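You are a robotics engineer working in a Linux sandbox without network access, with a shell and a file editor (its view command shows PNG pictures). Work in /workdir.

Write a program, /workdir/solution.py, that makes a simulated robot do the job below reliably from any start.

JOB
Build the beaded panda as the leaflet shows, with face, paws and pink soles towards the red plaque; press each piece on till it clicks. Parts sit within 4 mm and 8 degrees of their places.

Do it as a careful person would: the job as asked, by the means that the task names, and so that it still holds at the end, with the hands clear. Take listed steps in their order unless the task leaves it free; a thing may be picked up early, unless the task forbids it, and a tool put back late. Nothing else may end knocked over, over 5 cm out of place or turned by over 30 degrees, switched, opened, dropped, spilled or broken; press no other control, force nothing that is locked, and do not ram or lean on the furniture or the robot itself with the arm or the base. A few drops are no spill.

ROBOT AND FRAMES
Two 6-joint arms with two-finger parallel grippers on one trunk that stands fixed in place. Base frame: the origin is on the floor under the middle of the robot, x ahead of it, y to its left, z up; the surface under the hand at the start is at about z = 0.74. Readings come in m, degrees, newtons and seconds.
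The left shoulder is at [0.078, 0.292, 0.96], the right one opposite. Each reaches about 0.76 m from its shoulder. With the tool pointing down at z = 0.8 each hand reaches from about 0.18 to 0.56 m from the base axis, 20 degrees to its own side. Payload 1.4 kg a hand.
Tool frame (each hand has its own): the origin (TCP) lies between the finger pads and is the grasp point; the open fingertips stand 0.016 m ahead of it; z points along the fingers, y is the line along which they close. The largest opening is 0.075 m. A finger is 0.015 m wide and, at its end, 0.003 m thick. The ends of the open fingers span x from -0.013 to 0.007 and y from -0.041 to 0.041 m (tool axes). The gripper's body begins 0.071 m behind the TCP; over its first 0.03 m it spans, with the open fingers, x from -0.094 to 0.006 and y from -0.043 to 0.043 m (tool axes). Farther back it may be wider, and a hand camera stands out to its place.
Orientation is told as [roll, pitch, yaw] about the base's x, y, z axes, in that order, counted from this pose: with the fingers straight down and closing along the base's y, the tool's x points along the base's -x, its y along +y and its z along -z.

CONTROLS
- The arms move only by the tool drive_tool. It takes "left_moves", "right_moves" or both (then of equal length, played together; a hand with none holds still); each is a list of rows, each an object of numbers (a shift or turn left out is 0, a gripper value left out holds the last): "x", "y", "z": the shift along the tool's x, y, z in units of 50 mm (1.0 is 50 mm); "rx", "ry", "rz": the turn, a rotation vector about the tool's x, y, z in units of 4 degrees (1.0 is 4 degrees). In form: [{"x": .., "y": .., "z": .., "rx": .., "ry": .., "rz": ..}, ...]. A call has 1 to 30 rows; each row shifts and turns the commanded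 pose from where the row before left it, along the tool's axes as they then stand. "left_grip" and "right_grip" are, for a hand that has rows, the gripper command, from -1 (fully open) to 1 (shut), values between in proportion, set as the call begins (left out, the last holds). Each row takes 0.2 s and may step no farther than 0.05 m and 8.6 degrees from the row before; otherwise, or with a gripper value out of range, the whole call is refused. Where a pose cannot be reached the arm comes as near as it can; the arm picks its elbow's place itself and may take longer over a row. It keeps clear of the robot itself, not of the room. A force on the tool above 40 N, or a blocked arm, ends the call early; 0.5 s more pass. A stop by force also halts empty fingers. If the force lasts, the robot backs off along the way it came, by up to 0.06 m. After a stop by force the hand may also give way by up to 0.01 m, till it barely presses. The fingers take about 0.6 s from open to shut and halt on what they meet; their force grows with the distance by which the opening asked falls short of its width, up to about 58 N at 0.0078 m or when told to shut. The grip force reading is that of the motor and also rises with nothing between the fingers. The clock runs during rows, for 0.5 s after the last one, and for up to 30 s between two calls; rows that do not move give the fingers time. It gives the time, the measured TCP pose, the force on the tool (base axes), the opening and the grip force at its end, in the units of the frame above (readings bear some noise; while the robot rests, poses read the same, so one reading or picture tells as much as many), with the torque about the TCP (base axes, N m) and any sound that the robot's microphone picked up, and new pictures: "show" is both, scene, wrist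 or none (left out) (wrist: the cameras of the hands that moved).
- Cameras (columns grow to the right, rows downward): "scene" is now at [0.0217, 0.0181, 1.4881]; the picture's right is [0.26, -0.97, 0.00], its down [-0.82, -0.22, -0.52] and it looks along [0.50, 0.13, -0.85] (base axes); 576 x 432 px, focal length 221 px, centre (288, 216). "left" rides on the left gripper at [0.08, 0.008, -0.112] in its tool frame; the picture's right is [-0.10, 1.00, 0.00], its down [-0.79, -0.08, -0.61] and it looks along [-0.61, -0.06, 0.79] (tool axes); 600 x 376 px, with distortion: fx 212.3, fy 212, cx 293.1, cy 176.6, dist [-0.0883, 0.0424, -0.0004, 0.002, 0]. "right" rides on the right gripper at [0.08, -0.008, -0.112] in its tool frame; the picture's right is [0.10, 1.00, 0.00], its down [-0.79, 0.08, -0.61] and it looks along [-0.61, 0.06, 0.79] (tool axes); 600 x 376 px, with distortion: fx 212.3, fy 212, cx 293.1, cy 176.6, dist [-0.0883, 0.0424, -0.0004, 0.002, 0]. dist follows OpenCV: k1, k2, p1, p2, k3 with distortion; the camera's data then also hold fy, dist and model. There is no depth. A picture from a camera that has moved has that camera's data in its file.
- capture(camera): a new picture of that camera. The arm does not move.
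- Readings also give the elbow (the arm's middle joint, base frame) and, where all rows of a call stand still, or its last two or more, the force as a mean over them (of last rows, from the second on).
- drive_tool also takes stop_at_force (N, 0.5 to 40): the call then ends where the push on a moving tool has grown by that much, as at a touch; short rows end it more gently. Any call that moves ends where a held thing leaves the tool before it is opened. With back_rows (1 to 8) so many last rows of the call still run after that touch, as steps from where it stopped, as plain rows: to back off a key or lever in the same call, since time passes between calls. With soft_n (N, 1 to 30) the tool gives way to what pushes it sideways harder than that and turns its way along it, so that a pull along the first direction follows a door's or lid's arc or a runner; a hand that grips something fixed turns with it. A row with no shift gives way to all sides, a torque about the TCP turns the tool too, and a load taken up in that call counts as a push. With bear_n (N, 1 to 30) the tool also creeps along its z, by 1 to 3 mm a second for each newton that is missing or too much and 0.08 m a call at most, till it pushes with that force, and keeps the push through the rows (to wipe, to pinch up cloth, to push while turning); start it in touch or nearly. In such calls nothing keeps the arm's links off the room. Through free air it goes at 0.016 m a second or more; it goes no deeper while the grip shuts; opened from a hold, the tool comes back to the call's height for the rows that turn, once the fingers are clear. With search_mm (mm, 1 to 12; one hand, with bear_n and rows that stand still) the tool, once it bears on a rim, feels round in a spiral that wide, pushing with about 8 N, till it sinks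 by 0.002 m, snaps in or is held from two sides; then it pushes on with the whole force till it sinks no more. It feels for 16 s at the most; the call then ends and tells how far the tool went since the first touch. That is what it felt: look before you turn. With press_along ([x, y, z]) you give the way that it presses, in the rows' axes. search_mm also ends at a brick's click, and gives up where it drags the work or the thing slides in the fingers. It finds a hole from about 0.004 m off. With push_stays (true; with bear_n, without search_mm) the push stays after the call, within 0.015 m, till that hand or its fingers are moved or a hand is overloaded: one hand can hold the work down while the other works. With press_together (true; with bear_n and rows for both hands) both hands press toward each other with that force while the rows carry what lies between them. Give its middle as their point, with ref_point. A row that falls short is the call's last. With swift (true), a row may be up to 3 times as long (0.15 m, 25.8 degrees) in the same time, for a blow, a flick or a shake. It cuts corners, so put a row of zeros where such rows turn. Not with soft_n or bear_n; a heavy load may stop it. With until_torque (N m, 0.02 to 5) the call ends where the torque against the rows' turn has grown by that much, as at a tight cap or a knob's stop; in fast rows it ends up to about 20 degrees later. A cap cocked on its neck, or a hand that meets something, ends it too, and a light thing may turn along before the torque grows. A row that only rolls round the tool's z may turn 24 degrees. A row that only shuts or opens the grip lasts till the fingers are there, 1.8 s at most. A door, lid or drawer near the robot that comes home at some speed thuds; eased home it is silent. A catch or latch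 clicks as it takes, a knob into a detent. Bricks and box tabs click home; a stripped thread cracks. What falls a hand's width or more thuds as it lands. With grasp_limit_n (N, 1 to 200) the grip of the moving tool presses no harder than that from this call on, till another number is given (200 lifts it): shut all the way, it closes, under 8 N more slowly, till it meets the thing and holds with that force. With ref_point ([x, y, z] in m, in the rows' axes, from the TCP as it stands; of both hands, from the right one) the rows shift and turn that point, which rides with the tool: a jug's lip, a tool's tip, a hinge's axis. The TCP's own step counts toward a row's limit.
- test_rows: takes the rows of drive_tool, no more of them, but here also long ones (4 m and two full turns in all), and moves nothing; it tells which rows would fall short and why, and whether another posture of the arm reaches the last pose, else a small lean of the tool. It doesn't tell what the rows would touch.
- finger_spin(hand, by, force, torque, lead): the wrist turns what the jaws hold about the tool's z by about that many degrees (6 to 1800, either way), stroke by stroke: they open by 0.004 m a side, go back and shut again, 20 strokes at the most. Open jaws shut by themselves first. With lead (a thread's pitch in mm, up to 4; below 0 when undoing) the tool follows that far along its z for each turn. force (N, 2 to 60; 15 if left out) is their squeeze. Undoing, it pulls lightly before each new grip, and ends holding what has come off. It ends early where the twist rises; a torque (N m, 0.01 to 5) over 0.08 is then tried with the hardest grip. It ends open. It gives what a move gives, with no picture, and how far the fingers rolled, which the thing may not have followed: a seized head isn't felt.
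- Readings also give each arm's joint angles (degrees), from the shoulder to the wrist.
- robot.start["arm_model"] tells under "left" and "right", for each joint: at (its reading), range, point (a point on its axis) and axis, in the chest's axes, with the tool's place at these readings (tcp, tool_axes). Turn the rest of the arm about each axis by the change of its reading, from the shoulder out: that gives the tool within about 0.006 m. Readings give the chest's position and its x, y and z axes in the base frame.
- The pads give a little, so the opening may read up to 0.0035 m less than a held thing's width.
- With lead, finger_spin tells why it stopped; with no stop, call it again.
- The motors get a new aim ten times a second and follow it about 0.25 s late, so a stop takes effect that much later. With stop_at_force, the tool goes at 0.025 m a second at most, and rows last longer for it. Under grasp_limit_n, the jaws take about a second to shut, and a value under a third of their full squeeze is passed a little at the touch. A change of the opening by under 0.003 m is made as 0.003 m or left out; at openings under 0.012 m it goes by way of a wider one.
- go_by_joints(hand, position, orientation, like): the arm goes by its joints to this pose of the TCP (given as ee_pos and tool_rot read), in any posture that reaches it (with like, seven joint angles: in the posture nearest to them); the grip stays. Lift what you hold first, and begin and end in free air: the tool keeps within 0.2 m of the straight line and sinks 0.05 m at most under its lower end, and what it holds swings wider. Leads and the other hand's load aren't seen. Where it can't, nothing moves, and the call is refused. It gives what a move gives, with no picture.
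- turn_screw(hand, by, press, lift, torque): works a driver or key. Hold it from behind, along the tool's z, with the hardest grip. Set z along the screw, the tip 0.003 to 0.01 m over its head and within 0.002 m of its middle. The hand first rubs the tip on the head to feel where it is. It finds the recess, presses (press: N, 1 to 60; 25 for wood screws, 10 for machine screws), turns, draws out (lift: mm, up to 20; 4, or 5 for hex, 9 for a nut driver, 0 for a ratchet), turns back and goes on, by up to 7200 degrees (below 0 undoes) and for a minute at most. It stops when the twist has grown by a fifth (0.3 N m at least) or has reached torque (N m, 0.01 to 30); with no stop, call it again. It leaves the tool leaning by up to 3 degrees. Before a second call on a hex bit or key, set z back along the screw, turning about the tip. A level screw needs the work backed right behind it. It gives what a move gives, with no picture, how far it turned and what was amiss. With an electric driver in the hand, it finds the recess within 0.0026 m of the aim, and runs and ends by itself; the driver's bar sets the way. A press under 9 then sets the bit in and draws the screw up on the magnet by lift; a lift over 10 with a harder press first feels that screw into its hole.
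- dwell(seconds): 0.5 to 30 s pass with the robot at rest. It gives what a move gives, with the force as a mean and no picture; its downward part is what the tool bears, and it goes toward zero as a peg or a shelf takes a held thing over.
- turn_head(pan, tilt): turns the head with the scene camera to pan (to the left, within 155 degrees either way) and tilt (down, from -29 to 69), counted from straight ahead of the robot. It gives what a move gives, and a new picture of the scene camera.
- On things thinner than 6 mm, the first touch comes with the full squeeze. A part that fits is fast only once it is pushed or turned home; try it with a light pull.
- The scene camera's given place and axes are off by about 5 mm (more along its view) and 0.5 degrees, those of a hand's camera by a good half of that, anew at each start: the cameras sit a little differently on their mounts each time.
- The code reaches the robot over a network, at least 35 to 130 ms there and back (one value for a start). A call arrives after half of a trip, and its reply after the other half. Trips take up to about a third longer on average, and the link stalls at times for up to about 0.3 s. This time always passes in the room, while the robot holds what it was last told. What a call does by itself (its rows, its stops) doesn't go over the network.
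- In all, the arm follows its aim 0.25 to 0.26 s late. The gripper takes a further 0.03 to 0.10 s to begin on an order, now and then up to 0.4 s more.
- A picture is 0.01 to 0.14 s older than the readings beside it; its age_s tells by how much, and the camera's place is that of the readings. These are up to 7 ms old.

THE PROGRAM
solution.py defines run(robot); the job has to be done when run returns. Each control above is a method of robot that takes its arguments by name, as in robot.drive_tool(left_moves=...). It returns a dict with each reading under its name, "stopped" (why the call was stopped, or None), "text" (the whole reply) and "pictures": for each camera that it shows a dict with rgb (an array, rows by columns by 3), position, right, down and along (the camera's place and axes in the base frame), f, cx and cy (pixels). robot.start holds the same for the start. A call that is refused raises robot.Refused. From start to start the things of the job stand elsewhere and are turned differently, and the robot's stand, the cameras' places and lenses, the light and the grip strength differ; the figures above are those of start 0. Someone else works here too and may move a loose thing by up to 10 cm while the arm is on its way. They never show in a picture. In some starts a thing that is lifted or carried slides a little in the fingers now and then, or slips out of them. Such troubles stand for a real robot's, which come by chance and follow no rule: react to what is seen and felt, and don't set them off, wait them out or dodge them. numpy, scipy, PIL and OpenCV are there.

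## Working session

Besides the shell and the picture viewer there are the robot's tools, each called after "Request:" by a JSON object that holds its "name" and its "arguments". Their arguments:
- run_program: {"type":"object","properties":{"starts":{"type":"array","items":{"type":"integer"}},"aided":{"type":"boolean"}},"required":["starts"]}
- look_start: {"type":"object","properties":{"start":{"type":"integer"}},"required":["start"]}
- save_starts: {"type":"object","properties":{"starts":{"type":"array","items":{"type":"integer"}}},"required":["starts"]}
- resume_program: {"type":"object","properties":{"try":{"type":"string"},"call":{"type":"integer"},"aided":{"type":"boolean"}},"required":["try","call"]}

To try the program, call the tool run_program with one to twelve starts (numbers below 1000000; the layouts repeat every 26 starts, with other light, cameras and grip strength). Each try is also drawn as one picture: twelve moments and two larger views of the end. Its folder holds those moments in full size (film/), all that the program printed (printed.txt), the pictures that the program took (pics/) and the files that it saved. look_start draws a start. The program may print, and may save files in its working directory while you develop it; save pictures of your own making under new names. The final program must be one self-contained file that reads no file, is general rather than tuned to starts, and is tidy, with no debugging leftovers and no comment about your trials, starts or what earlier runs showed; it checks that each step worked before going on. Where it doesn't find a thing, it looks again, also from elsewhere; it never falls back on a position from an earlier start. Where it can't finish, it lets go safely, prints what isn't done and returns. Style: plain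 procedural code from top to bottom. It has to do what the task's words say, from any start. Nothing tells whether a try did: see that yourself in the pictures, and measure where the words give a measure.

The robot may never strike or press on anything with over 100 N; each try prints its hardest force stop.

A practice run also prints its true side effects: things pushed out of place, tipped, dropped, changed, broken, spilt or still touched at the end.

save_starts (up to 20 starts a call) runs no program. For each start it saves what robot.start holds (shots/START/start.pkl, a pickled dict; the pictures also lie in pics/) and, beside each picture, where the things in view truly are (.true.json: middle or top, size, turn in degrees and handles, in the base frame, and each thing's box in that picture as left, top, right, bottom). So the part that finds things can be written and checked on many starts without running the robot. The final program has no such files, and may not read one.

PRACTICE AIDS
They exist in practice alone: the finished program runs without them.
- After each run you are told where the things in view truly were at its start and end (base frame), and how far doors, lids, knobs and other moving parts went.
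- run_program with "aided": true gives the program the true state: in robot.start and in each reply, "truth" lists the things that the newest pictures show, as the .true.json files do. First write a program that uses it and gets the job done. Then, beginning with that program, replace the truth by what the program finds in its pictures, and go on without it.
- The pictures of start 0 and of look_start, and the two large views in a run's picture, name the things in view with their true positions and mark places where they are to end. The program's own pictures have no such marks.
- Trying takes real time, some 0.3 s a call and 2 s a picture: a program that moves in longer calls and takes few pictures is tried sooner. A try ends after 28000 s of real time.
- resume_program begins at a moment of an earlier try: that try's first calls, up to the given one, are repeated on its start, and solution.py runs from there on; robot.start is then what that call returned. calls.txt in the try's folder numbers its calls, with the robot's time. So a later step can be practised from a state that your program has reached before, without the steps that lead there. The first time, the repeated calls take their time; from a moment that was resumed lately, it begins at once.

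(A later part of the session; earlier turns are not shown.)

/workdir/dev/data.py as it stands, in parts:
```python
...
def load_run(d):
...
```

```bash
cd /workdir; cat src/50_motion.py src/60_scene.py
```

```text
# ---------------------------------------------------------------- moving
# A stance is (x, y, z, heading, tilt): the fingers close along a level line and lean by tilt towards the heading.

WORLD = {}
OPEN = 0.075
CELL = 2 * MM
CORNER = np.array([0.0, -0.7])
GRID = (480, 750)
MARGINS = np.array([1, 2, 4, 7])
NOTHING = np.zeros((0, 3))
SHELF = (0.147, 0.89)
BULGES = np.array([(59, 0, -166, 40), (0, 33, -14, 28), (0, -33, -14, 28), (7, 48, -50, 20), (7, -48, -50, 20), (-65, 0, -114, 78)]) * MM


class Trouble(Exception):
    """A step went wrong and has to be begun again."""


def pose_of(stance):
    stance = np.asarray(stance, float)
    return frame(stance[..., :3], stance[..., 3:4] * Z) @ frame(turn=(np.pi - stance[..., 4:5]) * Y)


def stance_of(T):
    heading = np.arctan2(-T[0, 1], T[1, 1])
    return np.r_[T[:3, 3], heading, np.arctan2(T[0, 2] * np.cos(heading) + T[1, 2] * np.sin(heading), -T[2, 2])]


def raised(T, height):
    return frame(height * Z) @ T


def tool_reading(hand):
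    reply = WORLD["reply"]
    turn = Rotation.from_euler("xyz", reply[hand + "_tool_rot"], degrees=True) * Rotation.from_rotvec(np.pi * Y)
    return frame(reply[hand + "_ee_pos"], turn.as_rotvec())


def joints_now(hand):
    return backward(hand, tool_reading(hand))


def tool_now(hand):
    return true_tool(hand, joints_now(hand))


def opening_now(hand):
    return WORLD["reply"][hand + "_grip_width"]


def jump(hand, joints):
    """Moves through free air to these joint readings, and so makes the commanded pose known."""
    T = forward(hand, joints)[0]
    angles = Rotation.from_matrix(T[:3, :3] @ np.diag([-1, 1, -1])).as_euler("xyz", degrees=True)
    WORLD["reply"] = WORLD["robot"].go_by_joints(hand=hand, position=T[:3, 3].tolist(), orientation=angles.tolist())
    ARMS[hand].update(command=T, lag=np.zeros(6), goal=None)


def rows_along(hand, path, step, turn):
    """Rows of at most this step that lead the command through these joint readings, and where they leave it."""
    if not np.isfinite(path).all():
        raise Trouble("a pose is out of reach")
    command, rows = ARMS[hand]["command"], []
    for joints in path:
        start = command
        way = between(start, forward(hand, joints)[0])
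        count = int(max(np.linalg.norm(way[:3]) / step, np.linalg.norm(way[3:]) / turn)) + 1
        for k in range(1, count + 1):
            T = start @ nudge(way * k / count)
            row = between(command, T) / np.repeat([50 * MM, 4 * DEG], 3)
            rows.append(dict(zip(("x", "y", "z", "rx", "ry", "rz"), row.tolist())))
            command = T
    return rows, command


def in_reach(hand, path):
    """Asks the robot whether it can follow these joint readings."""
    path = [path[k] for k in np.unique(np.linspace(0, len(path) - 1, 14).round().astype(int))]
    rows = rows_along(hand, path, 1.0, np.pi)[0]
    return "fall short" not in WORLD["robot"].test_rows(**{hand + "_moves": rows})["text"]


def drive(hand, path, step=25 * MM, opening=None, show=False):
    """Leads the command through these joint readings. Gives a picture if asked to."""
    arm = ARMS[hand]
    rows, arm["command"] = rows_along(hand, path, step, 8 * DEG)
    rows += [{}] * (3 if opening is not None else int(show))
    extra = {} if opening is None else {hand + "_grip": float(np.clip(1 - 2 * opening / OPEN, -1, 1))}
    WORLD["clicked"] = False
    for first in range(0, len(rows), 30):
        shown = "wrist" if show and first + 30 >= len(rows) else "none"
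        reply = WORLD["reply"] = WORLD["robot"].drive_tool(**{hand + "_moves": rows[first:first + 30]}, show=shown, **extra)
        WORLD["clicked"] |= "snap" in str(reply.get("heard"))
        if reply["stopped"] or "out of reach" in reply["text"]:
            arm.update(command=tool_reading(hand), lag=np.zeros(6), goal=None, unsure=True)
            raise Trouble(reply["stopped"] or "a move fell short")
    if show:
        picture = reply["pictures"][hand]
        return dict(picture, table=table_tint(picture["rgb"][:260:3, ::3]), joints=joints_now(hand), opening=opening_now(hand))


def ease(hand, T, show=False):
    """A short move to a true tool frame. What the soft joints lagged behind the last one is made up for."""
    arm = ARMS[hand]
    if arm["goal"] is not None:
        arm["lag"] = np.clip(arm["lag"] + 0.8 * (arm["goal"] - joints_now(hand)), -4 * DEG, 4 * DEG)
    arm["goal"] = joints_for(hand, T)
    return drive(hand, [arm["goal"] + arm["lag"]], step=6 * MM, show=show)


def cells(points):
    index = ((points[..., :2] - CORNER) / CELL).astype(int)
    return index[..., 0].clip(0, GRID[0] - 1), index[..., 1].clip(0, GRID[1] - 1)


def relief(points, ground=TABLE):
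    """Height maps of these points, widened by each of the margins."""
    heights = np.zeros(GRID, np.float32) + np.float32(ground)
    heights[:int(SHELF[0] / CELL) + 1] = SHELF[1]
    np.maximum.at(heights, cells(points), points[:, 2].astype(np.float32))
    heights = cv2.morphologyEx(heights, cv2.MORPH_CLOSE, disc(1))
    return np.array([cv2.dilate(heights, disc(margin)) for margin in MARGINS])


def clearance(T, points, maps):
    """For each frame, how many of the margins these points keep from everything below and beside them."""
    placed = carry(T.astype(np.float32), points.astype(np.float32))
    rows, columns = cells(placed)
    return sum(np.all(placed[..., 2] > heights[rows, columns], -1).astype(int) for heights in maps)


def joint_room(hand, T):
    """How far the joints may turn, at these true tool frames, till they reach a limit or the hand meets the trunk."""
    joints = joints_for(hand, T)
    room = np.nan_to_num(np.minimum(joints - LOWEST, HIGHEST - joints).min(-1), nan=-1)
    x, y, z = np.moveaxis(carry(forward(hand, np.nan_to_num(joints))[0], BULGES[:, :3]), -1, 0)
    shelf = np.hypot((x - SHELF[0]).clip(0), (z - SHELF[1]).clip(0))
    post = np.hypot((np.hypot(x - SHOULDER[hand][0], y - SHOULDER[hand][1]) - 0.05).clip(0), (z - 1.02).clip(0))
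    return np.minimum(room, (np.minimum(shelf, post) - BULGES[:, 3]).min(-1) / 0.15)


def routes(hand, start, goal, points, maps):
    """Clear ways between two stances, the best first, each a list of tool frames; they run in arcs about the shoulder."""
    centre = SHOULDER[hand][:2]
    ends = np.array([start, goal])
    bearing = np.arctan2(*(ends[:, :2] - centre).T[::-1])
    ends = np.c_[np.hypot(*(ends[:, :2] - centre).T), bearing, ends[:, 2], wrap(ends[:, 3] - bearing), ends[:, 4]]
    plans = [ends]
    for height, pull, bow in combos([0, 20, 45, 70, 100, 140, 180], [0, 40, 90, 160], [0, -90, 90]) * MM:
        turns = ends.copy()
        turns[:, 2] = np.maximum(ends[:, 2], ends[:, 2].min() + height)
        turns[:, 0] = np.minimum(ends[:, 0], ends[:, 0].max() - pull)
        middle = [turns.mean(0) + [bow, 0, 0, 0, 0]] if bow else []
        plans.append(np.array([ends[0], turns[0], *middle, turns[1], ends[1]]))
    scale = np.array([1, 0.45, 1.5, 0.1, 0.15])
    plans.sort(key=lambda plan: np.linalg.norm(np.diff(plan, axis=0) * scale, axis=1).sum())
    tight = []
    for plan in plans:
        legs = [np.linspace(a, b, int(np.linalg.norm((b - a) * scale) / (12 * MM)) + 2)[1:]
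                for a, b in zip(plan, plan[1:]) if np.any(a != b) or len(plan) == 2] or [plan[-1:]]
        legs = [pose_of(np.c_[centre + leg[:, :1] * np.c_[np.cos(leg[:, 1]), np.sin(leg[:, 1])], leg[:, 2], leg[:, 3] + leg[:, 1], leg[:, 4]])
                for leg in legs]
        poses = np.concatenate(legs)
        # The hand may be nearer to things at the two ends than on the way.
        from_end = np.minimum(np.arange(len(poses)), np.arange(len(poses))[::-1])
        if np.any(joint_room(hand, poses) < np.where(from_end < 2, -0.5, 1) * DEG):
            continue
        kept = clearance(raised(poses, -np.minimum(from_end, 3)[:, None] * 4 * MM), points, maps)
        score = (kept + np.maximum(2 - from_end, 0) * (kept > 0)).min()
        way = np.concatenate([np.concatenate([leg[:-1][::-2][::-1], leg[-1:], leg[-1:]]) for leg in legs])[:-1]
        if score >= len(MARGINS):
            yield way
        elif score >= 2:
            tight.append((-score, len(tight), way))
    yield from (way for _, _, way in sorted(tight))


def travel(hand, T, maps, load=NOTHING, opening=None, show=False):
    """Moves by a clear way to a true tool frame; load is what the hand holds, as points in the tool's frame."""
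    arm = ARMS[hand]
    points = np.vstack([hand_points(opening_now(hand)), hand_points(opening or opening_now(hand)), load])
    escape = raised(tool_now(hand), np.arange(16)[:, None] * 10 * MM)
    escape = escape[:1 + np.argmax((clearance(escape, points, maps) >= 2) & (joint_room(hand, escape) > 0))]
    for way in islice(routes(hand, stance_of(escape[-1]), stance_of(T), points, maps), 8):
        path = list(joints_for(hand, np.concatenate([escape[1:], way[:-1], T[None]])))
        if in_reach(hand, path):
            arm.update(lag=np.zeros(6), goal=path[-1])
            return drive(hand, path, step=35 * MM, opening=opening, show=show)
    raise Trouble("no clear way for the " + hand + " hand")


def parked(hand):
    side = np.sign(SHOULDER[hand][1])
    return pose_of([0.23, 0.47 * side, 1.0, 45 * DEG * side, 12 * DEG])


def next_viewpoint(track, maps, distance, load=NOTHING):
    """A tool frame from which the camera, about this far off, would learn most about the tracked thing."""
    hand, count = track["hand"], 2500
    marks = cloud(track["shape"], 4 * MM)
    marks = marks[RANDOM.choice(len(marks), 14)]
    centre = carry(track["pose"], marks.mean(0))
    bearing = np.arctan2(*(centre - SHOULDER[hand])[1::-1])
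    sight = unit(np.c_[RANDOM.uniform(-0.45, 0.45, count), RANDOM.uniform(-0.5, -0.05, count), np.ones(count)])
    ahead = carry(mount(hand), sight * distance * RANDOM.uniform(1, 1.9, (count, 1)))
    poses = pose_of(np.c_[np.zeros((count, 3)), bearing + RANDOM.uniform(-2.1, 2.1, count), RANDOM.uniform(0, 45 * DEG, count)])
    poses[:, :3, 3] = centre - np.einsum("nab,nb->na", poses[:, :3, :3], ahead)
    poses = poses[joint_room(hand, poses) > 6 * DEG][:500]
    doubt = min(3 * np.sqrt(track["spread"][3, 3]) * 0.2, 30 * MM)
    poses = poses[clearance(raised(poses, -18 * MM - doubt), np.vstack([hand_points(OPEN), load]), maps[-1:]) > 0][:120]
    hiding = moved(np.linalg.inv(mount(hand)), gripper(opening_now(hand) if len(load) else OPEN))
    best = (-np.inf, None)
    for T in poses:
        joints = joints_for(hand, T)
        M, change, scatter = expect(track, joints)
        seen = carry(M, marks)
        eye, spots = (T @ mount(hand))[:3, 3], carry(track["pose"], marks)
        lines = spots[:, None] + unit(eye - spots)[:, None] * np.arange(20, 120, 6)[:, None] * MM
        free = np.all(lines[..., 2] > maps[0][cells(lines)] - 3 * MM, 1) | (spots[:, 2] < maps[0][cells(spots)] - 1 * MM)
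        free &= (gap_to(hiding, seen) > 0.03) & (np.abs(seen[:, 0]) < 1.1 * seen[:, 2]) & (seen[:, 1] > -0.75 * seen[:, 2])
        flat = [carry(M @ nudge(step), marks[free]) for step in np.vstack([np.zeros(6), np.eye(6) * 1e-6])]
        flat = np.array([(p[:, :2] / p[:, 2:]).ravel() for p in flat])
        known = (flat[1:] - flat[0]) @ (flat[1:] - flat[0]).T * (120 / 1e-6) ** 2
        gain = np.linalg.slogdet(np.eye(6) + known @ (change @ track["spread"] @ change.T + scatter))[1]
        gain -= np.linalg.slogdet(np.eye(6) + known @ scatter)[1]
        gain += 8 * free.mean() - 0.4 * np.abs(joints - joints_now(hand)).max() - 2 * np.hypot(*unit(eye - centre)[:2]) ** 2
        best = max(best, (gain, T), key=lambda pair: pair[0])
    if best[1] is None:
        raise Trouble("no place to look from")
    return best[1]


# ---------------------------------------------------------------- what is on the table
# WORLD["things"] lists the loose parts, each with its name, frame and score; WORLD["base"] is the plinth's frame.

LOOSE = ("stalk", "yoke", "body", "head", "sprig", "foot", "ear", "tail")
RIVALS = {"body": "head", "head": "body", "foot": "ear", "ear": "foot"}
SYMMETRY = {"plinth": 360, "foot": 360, "yoke": 360, "head": 360, "sprig": 120, "stalk": 90}
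STALK_IN_HOLDER = frame(6 * MM * Z)
SPOTS_OF_TABLE = np.stack(np.meshgrid(*[CORNER[k] + (np.arange(GRID[k]) + 0.5) * CELL for k in (0, 1)], [TABLE], indexing="ij"), -1)[:, :, 0]
WORK_AREA = (SPOTS_OF_TABLE[..., 0] > 0.16) & (SPOTS_OF_TABLE[..., 0] < 0.76) & (np.abs(SPOTS_OF_TABLE[..., 1]) < 0.64)


def loose_shape(name):
    return HOLDER + moved(STALK_IN_HOLDER, [drum(0, 0, 5.3, 24, 118, "green")]) if name == "stalk" else SHAPES[name]


def turns_of(name, step):
    return np.arange(0, SYMMETRY.get(name, 1), step) * DEG


def wide_view(picture):
    """A picture of the whole table, enlarged, with colour maps that go by the contrast to the table nearby."""
    rgb = cv2.resize(picture["rgb"], None, fx=2, fy=2, interpolation=cv2.INTER_CUBIC)
    clipped = rgb[..., 0] > 245
    tint = np.dstack(against_table({"table": table_tint(picture["rgb"])}, rgb.astype(np.float32))).astype(np.float32)
    tint[clipped, 0] = 0
    smooth = cv2.GaussianBlur(tint, (0, 0), 1.5)
    coarse = plain = (np.abs(smooth[..., 0]) < 0.07) & (smooth[..., 1] > 0.6) & (smooth[..., 2] > -0.9)
    for _ in range(3):
        weight = cv2.erode(plain.astype(np.float32), disc(3))[..., None] + np.float32(1e-5)
        sums = cv2.GaussianBlur(np.dstack([smooth * weight, weight])[::4, ::4], (0, 0), 8)
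        ground = cv2.resize(sums[..., :3] / sums[..., 3:], rgb.shape[1::-1])
        plain = coarse & np.all(np.abs(smooth - ground) < [0.045, 0.15, 0.3], -1)
    red, yellow, light = np.moveaxis(tint - ground, -1, 0)
    green, pink = ramp(red, -0.06, -0.25), ramp(red, 0.1, 0.25) * ramp(yellow, -0.5, -0.8)
    black = ramp(light, -0.3, -0.9) * (1 - green)
    wood = np.maximum(ramp(red, 0.015, 0.07), clipped * ramp(yellow, -0.07, -0.18)) * ramp(yellow, -0.75, -0.55) * (1 - black)
    maps = {"green": green, "pink": pink, "black": black, "soled": np.maximum(black, pink), "wood": wood,
            "white": ramp(yellow, -0.35, -0.75) * ramp(light, -0.75, -0.45) * (1 - pink), "brass": ramp(yellow, -0.1, 0.25),
            "table": coarse & np.all(np.abs(smooth - ground) < [0.07, 0.25, 0.45], -1) & ~(clipped & (wood > 0.9))}
    return dict(picture, rgb=rgb, f=2 * picture["f"], fy=2 * picture.get("fy", picture["f"]), cx=2 * picture["cx"] + 0.5,
                cy=2 * picture["cy"] + 0.5, slack=0, hidden=cv2.resize(picture["hidden"].astype(np.uint8), rgb.shape[1::-1]) > 0,
                maps={colour: like.astype(np.float32) for colour, like in maps.items()})


def from_above(picture, image, height=0.0, outside=0.0):
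    """An image as seen from above, on the grid, as if it lay at this height over the table."""
    ahead = carry(np.linalg.inv(picture["camera"]), SPOTS_OF_TABLE + height * Z)
    uv = np.where(ahead[..., 2:] > 0.5 * np.linalg.norm(ahead, axis=-1, keepdims=True), pixels(picture, ahead), -9).astype(np.float32)
    return cv2.remap(image.astype(np.float32), uv[..., 0], uv[..., 1], cv2.INTER_LINEAR, borderValue=outside)


def blobs(picture, colour, radius, height, table, count):
    """Where round patches of this colour and about this radius lie on the table, the likeliest first."""
    like = from_above(picture, picture["maps"][colour] * ~picture["hidden"], height)
    size = radius / CELL
    response = cv2.GaussianBlur(like, (0, 0), 0.6 * size) - cv2.GaussianBlur(like, (0, 0), 1.2 * size)
    around = cv2.GaussianBlur(table, (0, 0), 0.8 * size + 8)
    peaks = (response == ndimage.maximum_filter(response, int(size) * 2 + 1)) & (response > 0.07) & (around > 0.25) & WORK_AREA
    return SPOTS_OF_TABLE[peaks][np.argsort(-(response * np.minimum(around, 0.5))[peaks])[:count]]


def mask_of(picture, shape, margin):
    seen = moved(np.linalg.inv(picture["camera"]), shape)
    return cv2.dilate(stencil(picture["hidden"].shape, [pixels(picture, piece) for piece, _ in seen]), disc(margin)) > 0


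def refined(picture, shape, name, spot, reach):
    spots = SPOTS.get(name, PLAIN)
    pose = match([picture], shape, spots, standing(*spot[:2]), reach, turns_of(name, 15))[1]
    return match([picture], shape, spots, pose, 6 * MM, np.arange(-9, 10, 3) * DEG if name in SYMMETRY else [0])


def find_base(picture, table):
    """The score and frame of the plinth, with what is built on it so far."""
    found = [refined(picture, WORLD["built"], "plinth", spot, 30 * MM) for spot in blobs(picture, "wood", 65 * MM, 20 * MM, table, 3)]
    return max(found, key=lambda pair: pair[0] - 2 * max(pair[1][0, 3] - 0.64, 0), default=(0, None))


def find_parts(picture, table):
    """The loose parts in a picture; where two would take the same place, the better match wins."""
    found = []
    for colour, radius, height, names in (("wood", 27, 25, ["stalk"]), ("black", 25, 10, ["yoke"]), ("white", 27, 25, ["body", "head"]),
                                          ("green", 14, 8, ["sprig"]), ("soled", 11, 9, ["foot", "ear"]), ("white", 10, 9, ["tail"])):
        for spot in blobs(picture, colour, radius * MM, height * MM, table, 2 * len(names) + (5 if radius < 12 else 1)):
            scores = {name: refined(picture, loose_shape(name), name, spot, 14 * MM) for name in names}
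            name = max(scores, key=lambda name: scores[name][0])
            found.append({"name": name, "pose": scores[name][1], "scores": {name: pair[0] for name, pair in scores.items()},
                          "mask": mask_of(picture, moved(scores[name][1], loose_shape(name)), 0)})
    things, taken = [], picture["hidden"].copy()
    for thing in sorted(found, key=lambda thing: -thing["scores"][thing["name"]] * thing["mask"].sum() ** 0.15):
        mask = thing.pop("mask")
        if thing["scores"][thing["name"]] > 0.3 and taken[mask].mean() < 0.5:
            things.append(thing)
            taken |= mask
    return things
```

```bash
cd /workdir; cat dev/aid.py dev/load.py dev/data.py /tmp/e1.py
```

```text
import pickle,time
np.set_printoptions(precision=2,suppress=True,linewidth=170)
OUT=open('out.txt','w')
def log(*a):
    print('%6.1f'%WORLD['reply']['clock'],*a,file=OUT); OUT.flush()
TRUTH={}
def note_truth(r):
    for t in r.get('truth',[]):
        k=[k for k in TRUTH if k[0]==t['name'] and np.linalg.norm(np.array(TRUTH[k]['centre'])-t['centre'])<0.02]
        TRUTH[k[0] if k else (t['name'],len(TRUTH))]=t
def true_shape(t,pad=2):
    s=np.array(t['size'])*1e3
    if 'leaflet' in t['name']:
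        sh=[(np.array([[x,y,z] for x in(-210,210) for y,z in((-96,0),(96,0),(96,265),(-96,30))])*MM,'white')]
    else: sh=[(combos([-s[0]/2-pad,s[0]/2+pad],[-s[1]/2-pad,s[1]/2+pad],[0,(t['foot_top_z'][1]-TABLE)*1e3])*MM,'wood' if 'plinth' in t['name'] else 'black')]
    return moved(standing(*t['centre'][:2],t['yaw']*DEG),sh)
def start_up(robot):
    WORLD.update(robot=robot,reply=robot.start)
    for h in HANDS:
        ARMS[h]=dict(first_errors(h),mount=np.linalg.inv(tool_reading(h))@camera_of(robot.start['pictures'][h]))
    for h in HANDS: jump(h,joints_for(h,parked(h)))
_drive=drive
def drive(hand,path,*a,**k):
    try: return _drive(hand,path,*a,**k)
    finally:
        r=WORLD['reply']; d=between(ARMS[hand]['command'],tool_reading(hand))
        ex=[l for l in r['text'].split('\n') if not any(l.startswith(k) for k in ('left_','right_','chest','head','left joints','right joints','clock','pictures'))]
        if ex or np.linalg.norm(d[:3])>VERBOSE: log('   drive',hand,len(path),'off',d[:3]*1e3,d[3:]/DEG,'q',r[hand+'_joint angles'],'F',r[hand+'_ft_force'],ex)
VERBOSE=0.015
import glob,pickle,json,sys,time
for _f in sorted(glob.glob('/workdir/src/[0-8]*.py')): exec(compile(open(_f).read(),_f,'exec'))
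exec(open('/workdir/dev/draw.py').read())
np.set_printoptions(precision=2,suppress=True,linewidth=170)
def tool_of(r,h): return frame(r[h+'_ee_pos'],(Rotation.from_euler('xyz',r[h+'_tool_rot'],degrees=True)*Rotation.from_rotvec(np.pi*Y)).as_rotvec())
MOUNT={'left':frame([0.0799,0.00793,-0.11173],[-0.49677,-0.54735,1.6016]),'right':frame([0.08013,-0.00796,-0.11097],[-0.53382,-0.48362,1.4156])}
exec(open('/workdir/dev/load.py').read())
def load_run(d):
    import os
    if os.path.exists(f'/workdir/runs/{d}/C.pkl'): return pickle.load(open(f'/workdir/runs/{d}/C.pkl','rb'))
    D=pickle.load(open(f'/workdir/runs/{d}/D.pkl','rb')); D['arms']={}
    for h in HANDS:
        ARMS[h]=dict(first_errors(h),mount=D['mount'][h])
        V=[(t,P) for hh,t,P in D['views'] if hh==h]
        learn_mount(h,[P for t,P in V][::3])
        pl=V[0][0]; tr=new_track(h,PLINTH,standing(*pl['centre'][:2],pl['yaw']*DEG),spread_of(0.3,0.1,0.02,0.3))
        for t,P in V[:9]:
            v=observe(tr,P)
            if v['match']>0.5: tr['views'].append(v); solve(tr)
        tr['views']=[observe(tr,P) for t,P in V[:9]]; solve(tr); learn(tr)
        D['arms'][h]=dict(ARMS[h])
        for t,P in V:
            P['camera']=true_tool(h,P['joints'])@mount(h); P['hiding']=moved(np.linalg.inv(mount(h)),gripper(P['opening'])); P['hand']=h
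    pickle.dump(D,open(f'/workdir/runs/{d}/C.pkl','wb'))
    return D
def crop(P,c,size,px=300,gamma=0.6):
    M=np.linalg.inv(P['camera']); p=carry(M,np.array(c)); uv=pixels(P,p)
    # virtual camera looking straight at the point, upright
    z=unit(p); up=M[:3,:3]@Z; x=unit(np.cross(z,up)); y=np.cross(z,x)
    g=np.linspace(-size/2,size/2,px); pts=p+g[None,:,None]*x+g[:,None,None]*y
    im=colours_at(P,pixels(P,pts)).clip(0,255)
    return np.ascontiguousarray((255*(im/255)**gamma).astype(np.uint8)[...,::-1]),(p,x,y,z,size,px)
def azel(P,t):
    d=carry(np.linalg.inv(standing(*t['centre'][:2],t['yaw']*DEG)),P['camera'][:3,3])-[0,0,t['centre'][2]-TABLE]
    return 'az%d el%d d%d'%(np.arctan2(d[0],-d[1])/DEG,np.arcsin(d[2]/np.linalg.norm(d))/DEG,np.linalg.norm(d)*1e3)
VERBOSE=0
def run(robot):
    start_up(robot); D=dict(scene=[],views=[],mount={h:ARMS[h]['mount'] for h in HANDS})
    for pan,tilt in ((10,57),(10,69),(10,45)):
        r=robot.turn_head(pan=pan,tilt=tilt); note_truth(r); D['scene'].append((r['pictures']['scene'],r['truth']))
    note_truth(robot.start)
    things=list(TRUTH.values()); log([t['name'] for t in things])
    pts={id(t):cloud(true_shape(t),2*MM) for t in things}
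    maps=relief(np.vstack(list(pts.values())))
    pl=[t for t in things if 'plinth' in t['name']][0]
    for h in HANDS:
        tr=new_track(h,PLINTH,standing(*pl['centre'][:2],pl['yaw']*DEG),spread_of(0.5,0.2,0.05,0.5)); pics=[]
        for i in range(9):
            t0=time.time(); T=next_viewpoint(tr,maps,0.18); t1=time.time()
            P=travel(h,T,maps,show=True); pics.append(P); v=observe(tr,P)
            if v['match']>0.5: tr['views'].append(v); solve(tr); learn(tr)
            log(h,i,stance_of(T)*[1e3,1e3,1e3,57.3,57.3],'match %.2f'%v['match'],v['points'],'dq',tr['errors'][:6]/DEG,'%.1f %.1f'%(t1-t0,time.time()-t1))
            D['views'].append((h,pl,P))
        ARMS[h].update(first_errors(h)); learn_mount(h,pics)
        tr2=new_track(h,PLINTH,tr['first'][1],spread_of(0.5,0.2,0.05,0.5)); tr2['views']=tr['views']; solve(tr2); learn(tr2)
        log('cal',tr2['errors'][:6]/DEG,tr2['errors'][6:]*1e3,[round(v['strain']) for v in tr2['views']])
        for t in things:
            if not any(k in t['name'] for k in ('panda','bamboo')) or t is pl: continue
            c=np.array(t['centre'])
            if min(HANDS,key=lambda k:np.linalg.norm((SHOULDER[k]-c)[:2]))!=h: continue
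            s=np.array(t['size'])*500
            tr=new_track(h,[ball((0,0,s[2]),s,'black')],standing(*c[:2],t['yaw']*DEG),spread_of(5,5,5,5))
            m2=relief(np.vstack([p for k,p in pts.items()]))
            for i in range(7 if any(k in t['name'] for k in('head','yoke','foot','sprig')) else 4):
                try:
                    T=next_viewpoint(tr,m2,0.13 if 'stalk' not in t['name'] else 0.2); P=travel(h,T,maps,show=True)
                except Trouble as e: log(t['name'],e); continue
                M=expect(tr,P['joints'])[0]; Hh=np.c_[np.eye(3)[:2]@M[:3,:3],np.zeros((2,3))]*3000
                tr['views'].append(dict(frame=M,rows=np.r_[Hh,np.zeros((4,6))],values=np.zeros(6),joints=P['joints'])); solve(tr)
                D['views'].append((h,t,P))
            log(t['name'],'done')
        for w in (0.055,0.02,0.075):
            D['views'].append((h,None,drive(h,[joints_now(h)],opening=w,show=True)))
        travel(h,parked(h),maps)
    pickle.dump(D,open('D.pkl','wb'))
```

View /workdir/start0/pics/000_scene.png

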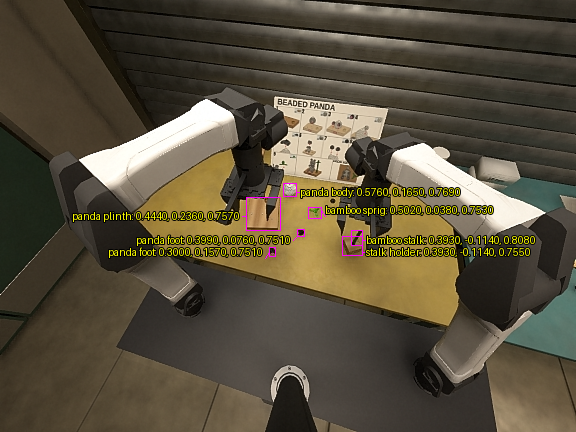

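```bash
cd /workdir; cat dev/draw.py; ls runs; ls runs/018_start19; cat runs/018_start19/out.txt | head -60; python3 -c "
import pickle
L=pickle.load(open('dev/layouts.pkl','rb')); print(type(L)); x=L[0]; print(x)"
```

```text
def draw_fit(picture,shape,T,others=(),reach=3,scale=3,pad=25,full=False):
    pts,out,col=outline(picture,moved(T,shape),others)
    im=picture['rgb'][...,::-1]
    im=cv2.resize((255*(im/255.)**0.75).astype(np.uint8),None,fx=scale,fy=scale,interpolation=cv2.INTER_CUBIC)
    allp=pixels(picture,carry(T,np.vstack([p for p,c in shape])))
    if len(pts):
        e,n,ok=find_edges(picture,pts,out,col,reach)
        for a,b,o in zip(pixels(picture,pts),e,ok):
            cv2.circle(im,tuple(np.round((a+.5)*scale-.5).astype(int)),1,(255,255,0),-1)
            cv2.circle(im,tuple(np.round((b+.5)*scale-.5).astype(int)),1,(0,255,0) if o else (0,0,255),-1)
    if full: return im[::-1,::-1]
    c=(allp.min(0)+allp.max(0))/2; h=(allp.max(0)-allp.min(0)).max()/2+pad
    return cv2.getRectSubPix(im,(int(2*h*scale),)*2,tuple(map(float,(c*scale).clip(0,[im.shape[1],im.shape[0]]))))[::-1,::-1]
def sheet(ims,out='/tmp/m.png',cols=4,size=400,labels=None):
    ims=[cv2.resize(np.ascontiguousarray(i),(size,int(size*i.shape[0]/i.shape[1])),interpolation=cv2.INTER_AREA) for i in ims]
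    if labels:
        for i,l in zip(ims,labels): cv2.putText(i,str(l),(3,14),0,0.45,(0,0,0),3); cv2.putText(i,str(l),(3,14),0,0.45,(255,255,255),1)
    while len(ims)%cols: ims.append(ims[0]*0)
    cv2.imwrite(out,np.vstack([np.hstack(ims[i:i+cols]) for i in range(0,len(ims),cols)]))
002_start1
004_start1
005_start1
006_start1
007_start20
008_start20
009_start3
010_start20
011_start20
012_start3
012_start7
013_start20
014_start19
015_start19
016_start19
017_start19
018_start19
018_start22
019_start19
C.pkl
D.pkl
calls.txt
film
film.png
out.txt
pics
printed.txt
solution.py
   2.5 ['panda plinth', 'panda body', 'panda shoulder yoke', 'panda head', 'panda ear', 'panda foot', 'panda ear', 'panda foot', 'panda tail', 'bamboo stalk', 'bamboo sprig', 'sample sign', 'stalk holder', 'leaflet']
  11.6    drive left 20 off [ 0.17 -1.28 -1.79] [-0.33  0.32 -0.14] q [-13.0, 23.7, 0.0, 112.9, 26.7, 51.3, -64.7] F [-1.3, -0.6, 0.4] []
  11.6 left 0 [453.39 315.57 838.88 -57.79  41.82] match 0.73 104 dq [-0.1  -0.16 -0.03 -3.5  -0.46 -0.07] 0.2 6.8
  18.4    drive left 15 off [-1.54 -0.91 -1.12] [ 0.16 -0.27  0.02] q [14.3, 42.6, 0.0, 73.7, 72.4, 106.8, 107.8] F [0.1, -0.2, 0.3] []
  18.4 left 1 [469.85 194.19 857.78  92.6   16.74] match 0.93 107 dq [ 0.15 -0.06  0.18 -3.59 -1.1  -0.04] 0.2 6.7
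  21.0    drive left 8 off [ 0.28  1.33 -0.47] [-0.3   0.15  0.09] q [27.5, 20.6, 0.0, 120.2, 53.2, 130.1, 106.1] F [0.8, 0.8, -0.6] []
  21.0 left 2 [334.08 236.31 830.88  74.95  40.34] match 0.69 134 dq [-0.13 -0.7   0.33 -3.27 -1.36  0.49] 0.1 4.2
  27.7    drive left 15 off [0.82 0.61 0.41] [ 0.3  -0.13 -0.34] q [30.5, 11.1, 0.0, 99.5, 72.8, 90.9, -38.7] F [-0.9, -0.2, -0.3] []
  27.7 left 3 [306.32 183.13 951.17 -69.21   0.36] match 0.99 85 dq [-0.12 -0.47  0.6  -3.99 -1.27  0.36] 0.2 7.7
  31.3    drive left 12 off [-0.1  -0.47 -1.51] [ 0.03 -0.29  0.24] q [4.1, 27.9, 0.0, 104.2, 44.2, 93.6, 17.0] F [-0.9, 0.4, 0.6] []
  31.3 left 4 [399.5  274.42 830.66  13.52   7.64] match 0.86 133 dq [-0.   -0.56  0.84 -4.1  -1.22  0.17] 0.2 4.5
  34.2    drive left 9 off [ 1.51 -0.93  2.42] [-0.16  0.37  0.  ] q [-4.0, 20.1, 0.0, 91.0, 67.5, 91.1, -2.7] F [0.1, -0.4, -0.2] []
  34.2 left 5 [384.79 330.23 938.84   1.35   5.64] match 0.95 86 dq [ 0.02 -0.6   0.89 -4.08 -1.25  0.12] 0.2 3.5
  37.5    drive left 11 off [ 1.3   0.33 -0.06] [-0.02  0.01 -0.23] q [18.0, 29.7, 0.0, 107.6, 45.1, 89.6, -48.6] F [0.1, -0.2, 0.6] []
  37.5 left 6 [375.18 226.43 812.71 -66.71   2.16] match 0.97 103 dq [-0.04 -0.53  0.88 -4.12 -1.25  0.13] 0.2 3.8
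  40.5    drive left 9 off [ 0.08 -1.69 -0.38] [-0.05 -0.19 -0.14] q [15.0, 32.7, 0.0, 74.2, 76.2, 90.3, -56.3] F [-0.9, 0.2, -0.3] []
  40.5 left 7 [435.73 236.53 931.22 -71.3    0.95] match 0.99 83 dq [-0.05 -0.62  0.86 -4.01 -1.25  0.16] 0.2 4.3
  42.6    drive left 5 off [1.63 2.06 1.54] [ 0.1  -0.05 -0.33] q [19.8, 12.7, 0.0, 92.7, 76.8, 86.7, -69.7] F [-0.1, -0.3, -0.2] []
  42.6 left 8 [355.45 221.07 972.25 -89.81   4.75] match 1.00 74 dq [-0.04 -0.53  0.8  -4.05 -1.25  0.14] 0.2 3.8
  42.6 cal [-0.05 -0.54  0.79 -4.04 -1.3   0.24] [-12.02   4.87   4.27  -1.87   0.14   4.01   1.59   0.31   3.4 ] [2, 2, 8, 2, 3, 0, 2, 5, 5]
  46.9    drive left 15 off [-0.67 -0.88 -1.82] [ 0.06 -0.06  0.26] q [3.4, 67.6, 0.0, 31.7, 70.6, 89.4, -7.9] F [2.8, 0.3, -0.1] []
  49.2    drive left 4 off [ 1.03 -1.19  1.95] [ 0.08  0.24 -0.16] q [1.5, 61.7, 0.0, 44.0, 62.4, 77.1, -41.2] F [0.1, -0.9, -0.1] []
  50.9    drive left 3 off [ 1.23 -1.43  2.33] [ 0.23 -0.19 -0.3 ] q [7.5, 62.8, 0.0, 40.3, 71.6, 82.2, -43.9] F [2.5, -0.7, 0.4] []
  53.4    drive left 4 off [ 0.34 -0.41  2.5 ] [ 0.23 -0.48 -0.27] q [9.6, 60.5, 0.0, 46.6, 76.2, 86.3, -81.9] F [-1.1, -0.5, -0.5] []
  53.4 panda body done
  57.9    drive left 17 off [1.48 0.   2.15] [ 0.32 -0.21  0.02] q [55.8, 42.5, 0.0, 88.1, 52.7, 87.6, -76.9] F [0.0, 0.0, -0.5] []
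  61.8    drive left 8 off [ 1.52 -1.6   1.17] [0.47 0.16 0.08] q [40.7, 27.6, 0.0, 114.6, 15.3, 86.8, -8.4] F [0.1, -1.1, -0.5] []
  65.9    drive left 8 off [-0.91  1.48 -1.42] [ 0.08  0.03 -0.36] q [54.2, 44.8, 0.0, 85.5, 56.7, 129.2, 95.4] F [0.9, 1.1, -0.1] []
  69.6    drive left 7 off [ 1.78 -1.11 -0.22] [-0.13  0.47  0.18] q [44.1, 20.6, 0.0, 135.4, -14.4, 92.8, 1.1] F [0.4, -0.8, -0.6] []
  74.3    drive left 14 off [-0.01  1.35  0.31] [-0.15 -0.27  0.1 ] q [45.8, 29.3, 0.0, 109.8, 50.5, 114.3, 103.9] F [-1.3, 1.1, 0.2] []
  76.2    drive left 4 off [ 0.42  0.51 -0.38] [ 0.2  -0.01 -0.46] q [49.0, 30.7, 0.0, 102.6, 45.1, 116.0, 77.9] F [0.4, 0.7, 0.2] []
  77.9    drive left 3 off [-1.26  1.46 -1.36] [-0.16  0.12 -0.06] q [54.2, 35.0, 0.0, 101.6, 40.1, 127.9, 77.7] F [0.2, 1.4, 0.4] []
  77.9 panda shoulder yoke done
  84.0    drive left 13 off [-1.58  0.81 -2.32] [-0.19  0.18  0.01] q [25.9, 65.6, 0.0, 38.8, 63.8, 65.8, -57.6] F [3.8, -2.0, 0.1] []
  85.9    drive left 4 off [ 9.55 -1.82  4.46] [ 0.95  0.92 -0.13] q [32.2, 47.9, 0.0, 74.9, 37.3, 77.9, -26.2] F [-1.0, 1.6, 0.2] []
  91.2    drive left 11 off [0.54 1.69 3.33] [-0.3  -0.18  0.29] q [23.8, 62.6, 0.0, 44.0, 78.6, 97.3, 100.3] F [0.7, -0.4, -0.2] []
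  99.2    drive left 17 off [ 1.6   0.03 -1.95] [-0.15  0.23 -0.33] q [36.8, 65.6, 0.0, 35.4, 80.6, 86.9, -66.2] F [2.8, -2.4, -0.5] []
 100.8    drive left 3 off [ 1.65 -7.18  7.34] [ 1.27  0.57 -0.29] q [35.4, 54.6, 0.0, 60.3, 69.1, 84.6, -80.0] F [-1.4, 1.1, -0.6] []
 106.1    drive left 11 off [ 0.28 -1.03 -2.25] [ 0.13 -0.21 -0.04] q [26.4, 61.9, 0.0, 44.7, 64.1, 103.3, 41.9] F [2.8, -1.5, 0.5] []
 109.2    drive left 6 off [-1.01  0.33  2.23] [-0.12 -0.44  0.22] q [27.8, 59.5, 0.0, 49.4, 78.8, 106.4, 103.9] F [0.2, -0.2, -0.7] []
 109.2 panda head done
 116.1    drive left 15 off [-0.52 -0.32 -0.87] [-0.25  0.    0.01] q [20.9, 22.3, 0.0, 128.1, 21.6, 49.1, -73.1] F [0.3, -0.4, -0.4] []
 122.0    drive left 13 off [ 0.32  0.7  -0.73] [-0.04 -0.08  0.25] q [26.9, 26.5, 0.0, 112.2, 43.9, 98.0, 79.5] F [-0.2, -0.9, -0.2] []
 130.3    drive left 18 off [ 0.04 -2.88  0.91] [ 0.2   0.02 -0.1 ] q [28.0, 20.2, 0.0, 130.2, 41.2, 57.5, -103.7] F [-0.5, -1.2, 0.4] []
 132.0    drive left 3 off [-0.13 -1.94  0.82] [-0.13 -0.25 -0.28] q [35.0, 19.9, 0.0, 128.0, 41.2, 68.8, -104.1] F [-0.5, 0.3, 0.2] []
 132.0 panda ear done
 138.5    drive left 27 off [-3.37  1.07 -6.68] [-0.73 -0.91  0.14] q [-5.1, 65.3, 0.0, 44.5, 68.5, 87.5, -41.6] F [1.0, -0.1, 0.5] []
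 143.8    drive left 13 off [-1.18 -0.41 -2.66] [ 0.54 -0.2   0.21] q [-18.1, 44.4, 0.0, 88.4, 47.2, 96.1, 56.0] F [0.0, -0.3, 0.8] []
 146.4    drive left 5 off [1.36 1.86 0.24] [-0.44  0.28 -0.2 ] q [-12.5, 36.0, 0.0, 107.5, 13.4, 104.8, 24.0] F [0.9, 0.6, 0.0] []
 149.1    drive left 5 off [ 0.38  0.95 -2.56] [-0.34 -0.17 -0.38] q [-12.0, 56.8, 0.0, 64.5, 51.8, 89.9, -9.0] F [1.0, 0.3, 0.4] []
 153.8    drive left 13 off [-0.02  0.46 -3.03] [-0.33 -0.11 -0.25] q [-7.5, 50.9, 0.0, 74.4, 51.7, 67.7, -74.5] F [-1.2, 0.4, 0.8] []
 156.0    drive left 3 off [ 1.31 -2.92  1.77] [0.26 0.21 0.2 ] q [-12.7, 39.5, 0.0, 98.1, 23.3, 63.7, -47.8] F [-2.5, -0.5, -0.5] []
 161.1    drive left 11 off [ 0.63  0.88 -1.38] [ 0.1  -0.15  0.05] q [-13.7, 35.5, 0.0, 101.9, 40.5, 108.0, 70.4] F [0.9, 0.3, -0.6] []
 161.1 panda foot done
 173.3    drive left 31 off [-1.13  0.36 -2.31] [-0.42 -0.03 -0.11] q [31.3, 56.9, 0.0, 65.6, 42.2, 55.5, -60.0] F [0.1, 0.8, 0.6] []
 175.2    drive left 4 off [ 3.21 -0.42  2.26] [ 0.05 -0.21 -0.17] q [32.6, 55.9, 0.0, 66.9, 61.8, 56.2, -91.4] F [0.4, -0.7, -0.3] []
 183.2    drive left 20 off [-0.71  0.47 -2.63] [ 0.05 -0.23 -0.09] q [32.1, 68.6, 0.0, 41.2, 73.5, 92.1, 60.9] F [-0.4, -0.1, 0.0] []
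 187.1    drive left 11 off [-0.11 -0.19 -2.38] [ 0.2   0.15 -0.36] q [38.6, 44.8, 0.0, 84.6, 48.2, 119.8, 77.6] F [-1.1, 0.3, 0.3] []
 187.1 panda ear done
 191.4    drive left 9 off [-0.19 -1.08  0.18] [-0.24 -0.06 -0.2 ] q [29.2, 38.3, 0.0, 97.0, 33.5, 84.4, -25.1] F [-0.1, -0.6, 0.2] []
<class 'dict'>
[{'name': 'panda plinth', 'centre': [0.444, 0.236, 0.757], 'size': [0.14, 0.12, 0.034], 'yaw': 14.0, 'tilt': 0, 'foot_top_z': [0.74, 0.774], 'box': [283, 115, 346, 185]}, {'name': 'panda body', 'centre': [0.576, 0.165, 0.769], 'size': [0.056, 0.056, 0.058], 'yaw': -11.0, 'tilt': 0, 'foot_top_z': [0.74, 0.798], 'box': [277, 190, 299, 213]}, {'name': 'panda shoulder yoke', 'centre': [0.575, -0.123, 0.753], 'size': [0.057, 0.059, 0.027], 'yaw': 78.0, 'tilt': 0, 'foot_top_z': [0.74, 0.767], 'box': [168, 192, 189, 209]}, {'name': 'panda head', 'centre': [0.59, 0.33, 0.765], 'size': [0.054, 0.053, 0.05], 'yaw': -121.0, 'tilt': 0, 'foot_top_z': [0.74, 0.79], 'box': [342, 194, 351, 212]}, {'name': 'panda ear', 'centre': [0.574, -0.017, 0.749], 'size': [0.022, 0.022, 0.018], 'yaw': -149.0, 'tilt': 0, 'foot_top_z': [0.74, 0.758]}, {'name': 'panda foot', 'centre': [0.399, 0.076, 0.751], 'size': [0.024, 0.03, 0.022], 'yaw': -150.0, 'tilt': 0, 'foot_top_z': [0.74, 0.762], 'box': [234, 131, 248, 144]}, {'name': 'panda ear', 'centre': [0.509, -0.204, 0.749], 'size': [0.022, 0.022, 0.018], 'yaw': 151.0, 'tilt': 0, 'foot_top_z': [0.74, 0.758], 'box': [133, 178, 144, 187]}, {'name': 'panda foot', 'centre': [0.3, 0.157, 0.751], 'size': [0.024, 0.03, 0.022], 'yaw': -66.0, 'tilt': 0, 'foot_top_z': [0.74, 0.762], 'box': [269, 77, 284, 94]}, {'name': 'panda tail', 'centre': [0.444, 0.385, 0.749], 'size': [0.02, 0.02, 0.019], 'yaw': -59.0, 'tilt': 0, 'foot_top_z': [0.74, 0.759], 'box': [382, 147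, 391, 155]}, {'name': 'bamboo stalk', 'centre': [0.393, -0.114, 0.808], 'size': [0.012, 0.012, 0.124], 'yaw': -60.0, 'tilt': 0, 'foot_top_z': [0.746, 0.87], 'box': [115, 141, 150, 175]}, {'name': 'bamboo sprig', 'centre': [0.502, 0.038, 0.753], 'size': [0.045, 0.051, 0.026], 'yaw': -152.0, 'tilt': 0, 'foot_top_z': [0.74, 0.766]}, {'name': 'stalk holder', 'centre': [0.393, -0.114, 0.755], 'size': [0.05, 0.05, 0.03], 'yaw': -60.0, 'tilt': 0, 'foot_top_z': [0.74, 0.77], 'box': [129, 122, 171, 158]}]
```

```bash
cd /workdir; ls runs/018_start19/pics | head -8; ls runs/019_start19 runs/019_start19/pics | head -40; ls runs/012_start3/pics | head; cat runs/012_start3/printed.txt | head -80
```

```text
000_left.json
000_left.png
000_right.json
000_right.png
000_scene.json
000_scene.png
003_scene.json
003_scene.png
runs/019_start19:
B.pkl
calls.txt
film
film.png
out.txt
pics
printed.txt
solution.py

runs/019_start19/pics:
032_left.json
032_left.png
034_left.json
034_left.png
036_left.json
036_left.png
037_left.json
037_left.png
039_left.json
039_left.png
040_left.json
040_left.png
041_left.json
041_left.png
042_left.json
042_left.png
043_left.json
043_left.png
045_left.json
045_left.png
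046_left.json
046_left.png
047_left.json
047_left.png
048_left.json
048_left.png
050_left.json
050_left.png
051_left.json
000_left.json
000_left.png
000_right.json
000_right.png
000_scene.json
000_scene.png
009_left.json
009_left.png
011_left.json
011_left.png
go right [ 0.3556 -0.2661  0.9498] err mm [-1.4 -0.9 -1.6] deg [ 0.2  0.  -0.1] F [-1.0, -0.3, -0.5] stopped in row 5 (right hand): the held thing left the tool; the commanded pose is now the measured one
```

```bash
cd /workdir; cat > /tmp/v1.py <<'E'
exec(open('/workdir/dev/data.py').read())
ims=[]
for d in ('018_start19','018_start22'):
    D=load_run(d); P=D['scene'][0][0]
    ims.append(cv2.resize(P['rgb'][40:330,60:560,::-1],None,fx=2.4,fy=2.4,interpolation=cv2.INTER_CUBIC))
cv2.imwrite('/tmp/m.png',np.vstack(ims))
E
OMP_NUM_THREADS=1 python3 /tmp/v1.py
```

```text
(no output)
```

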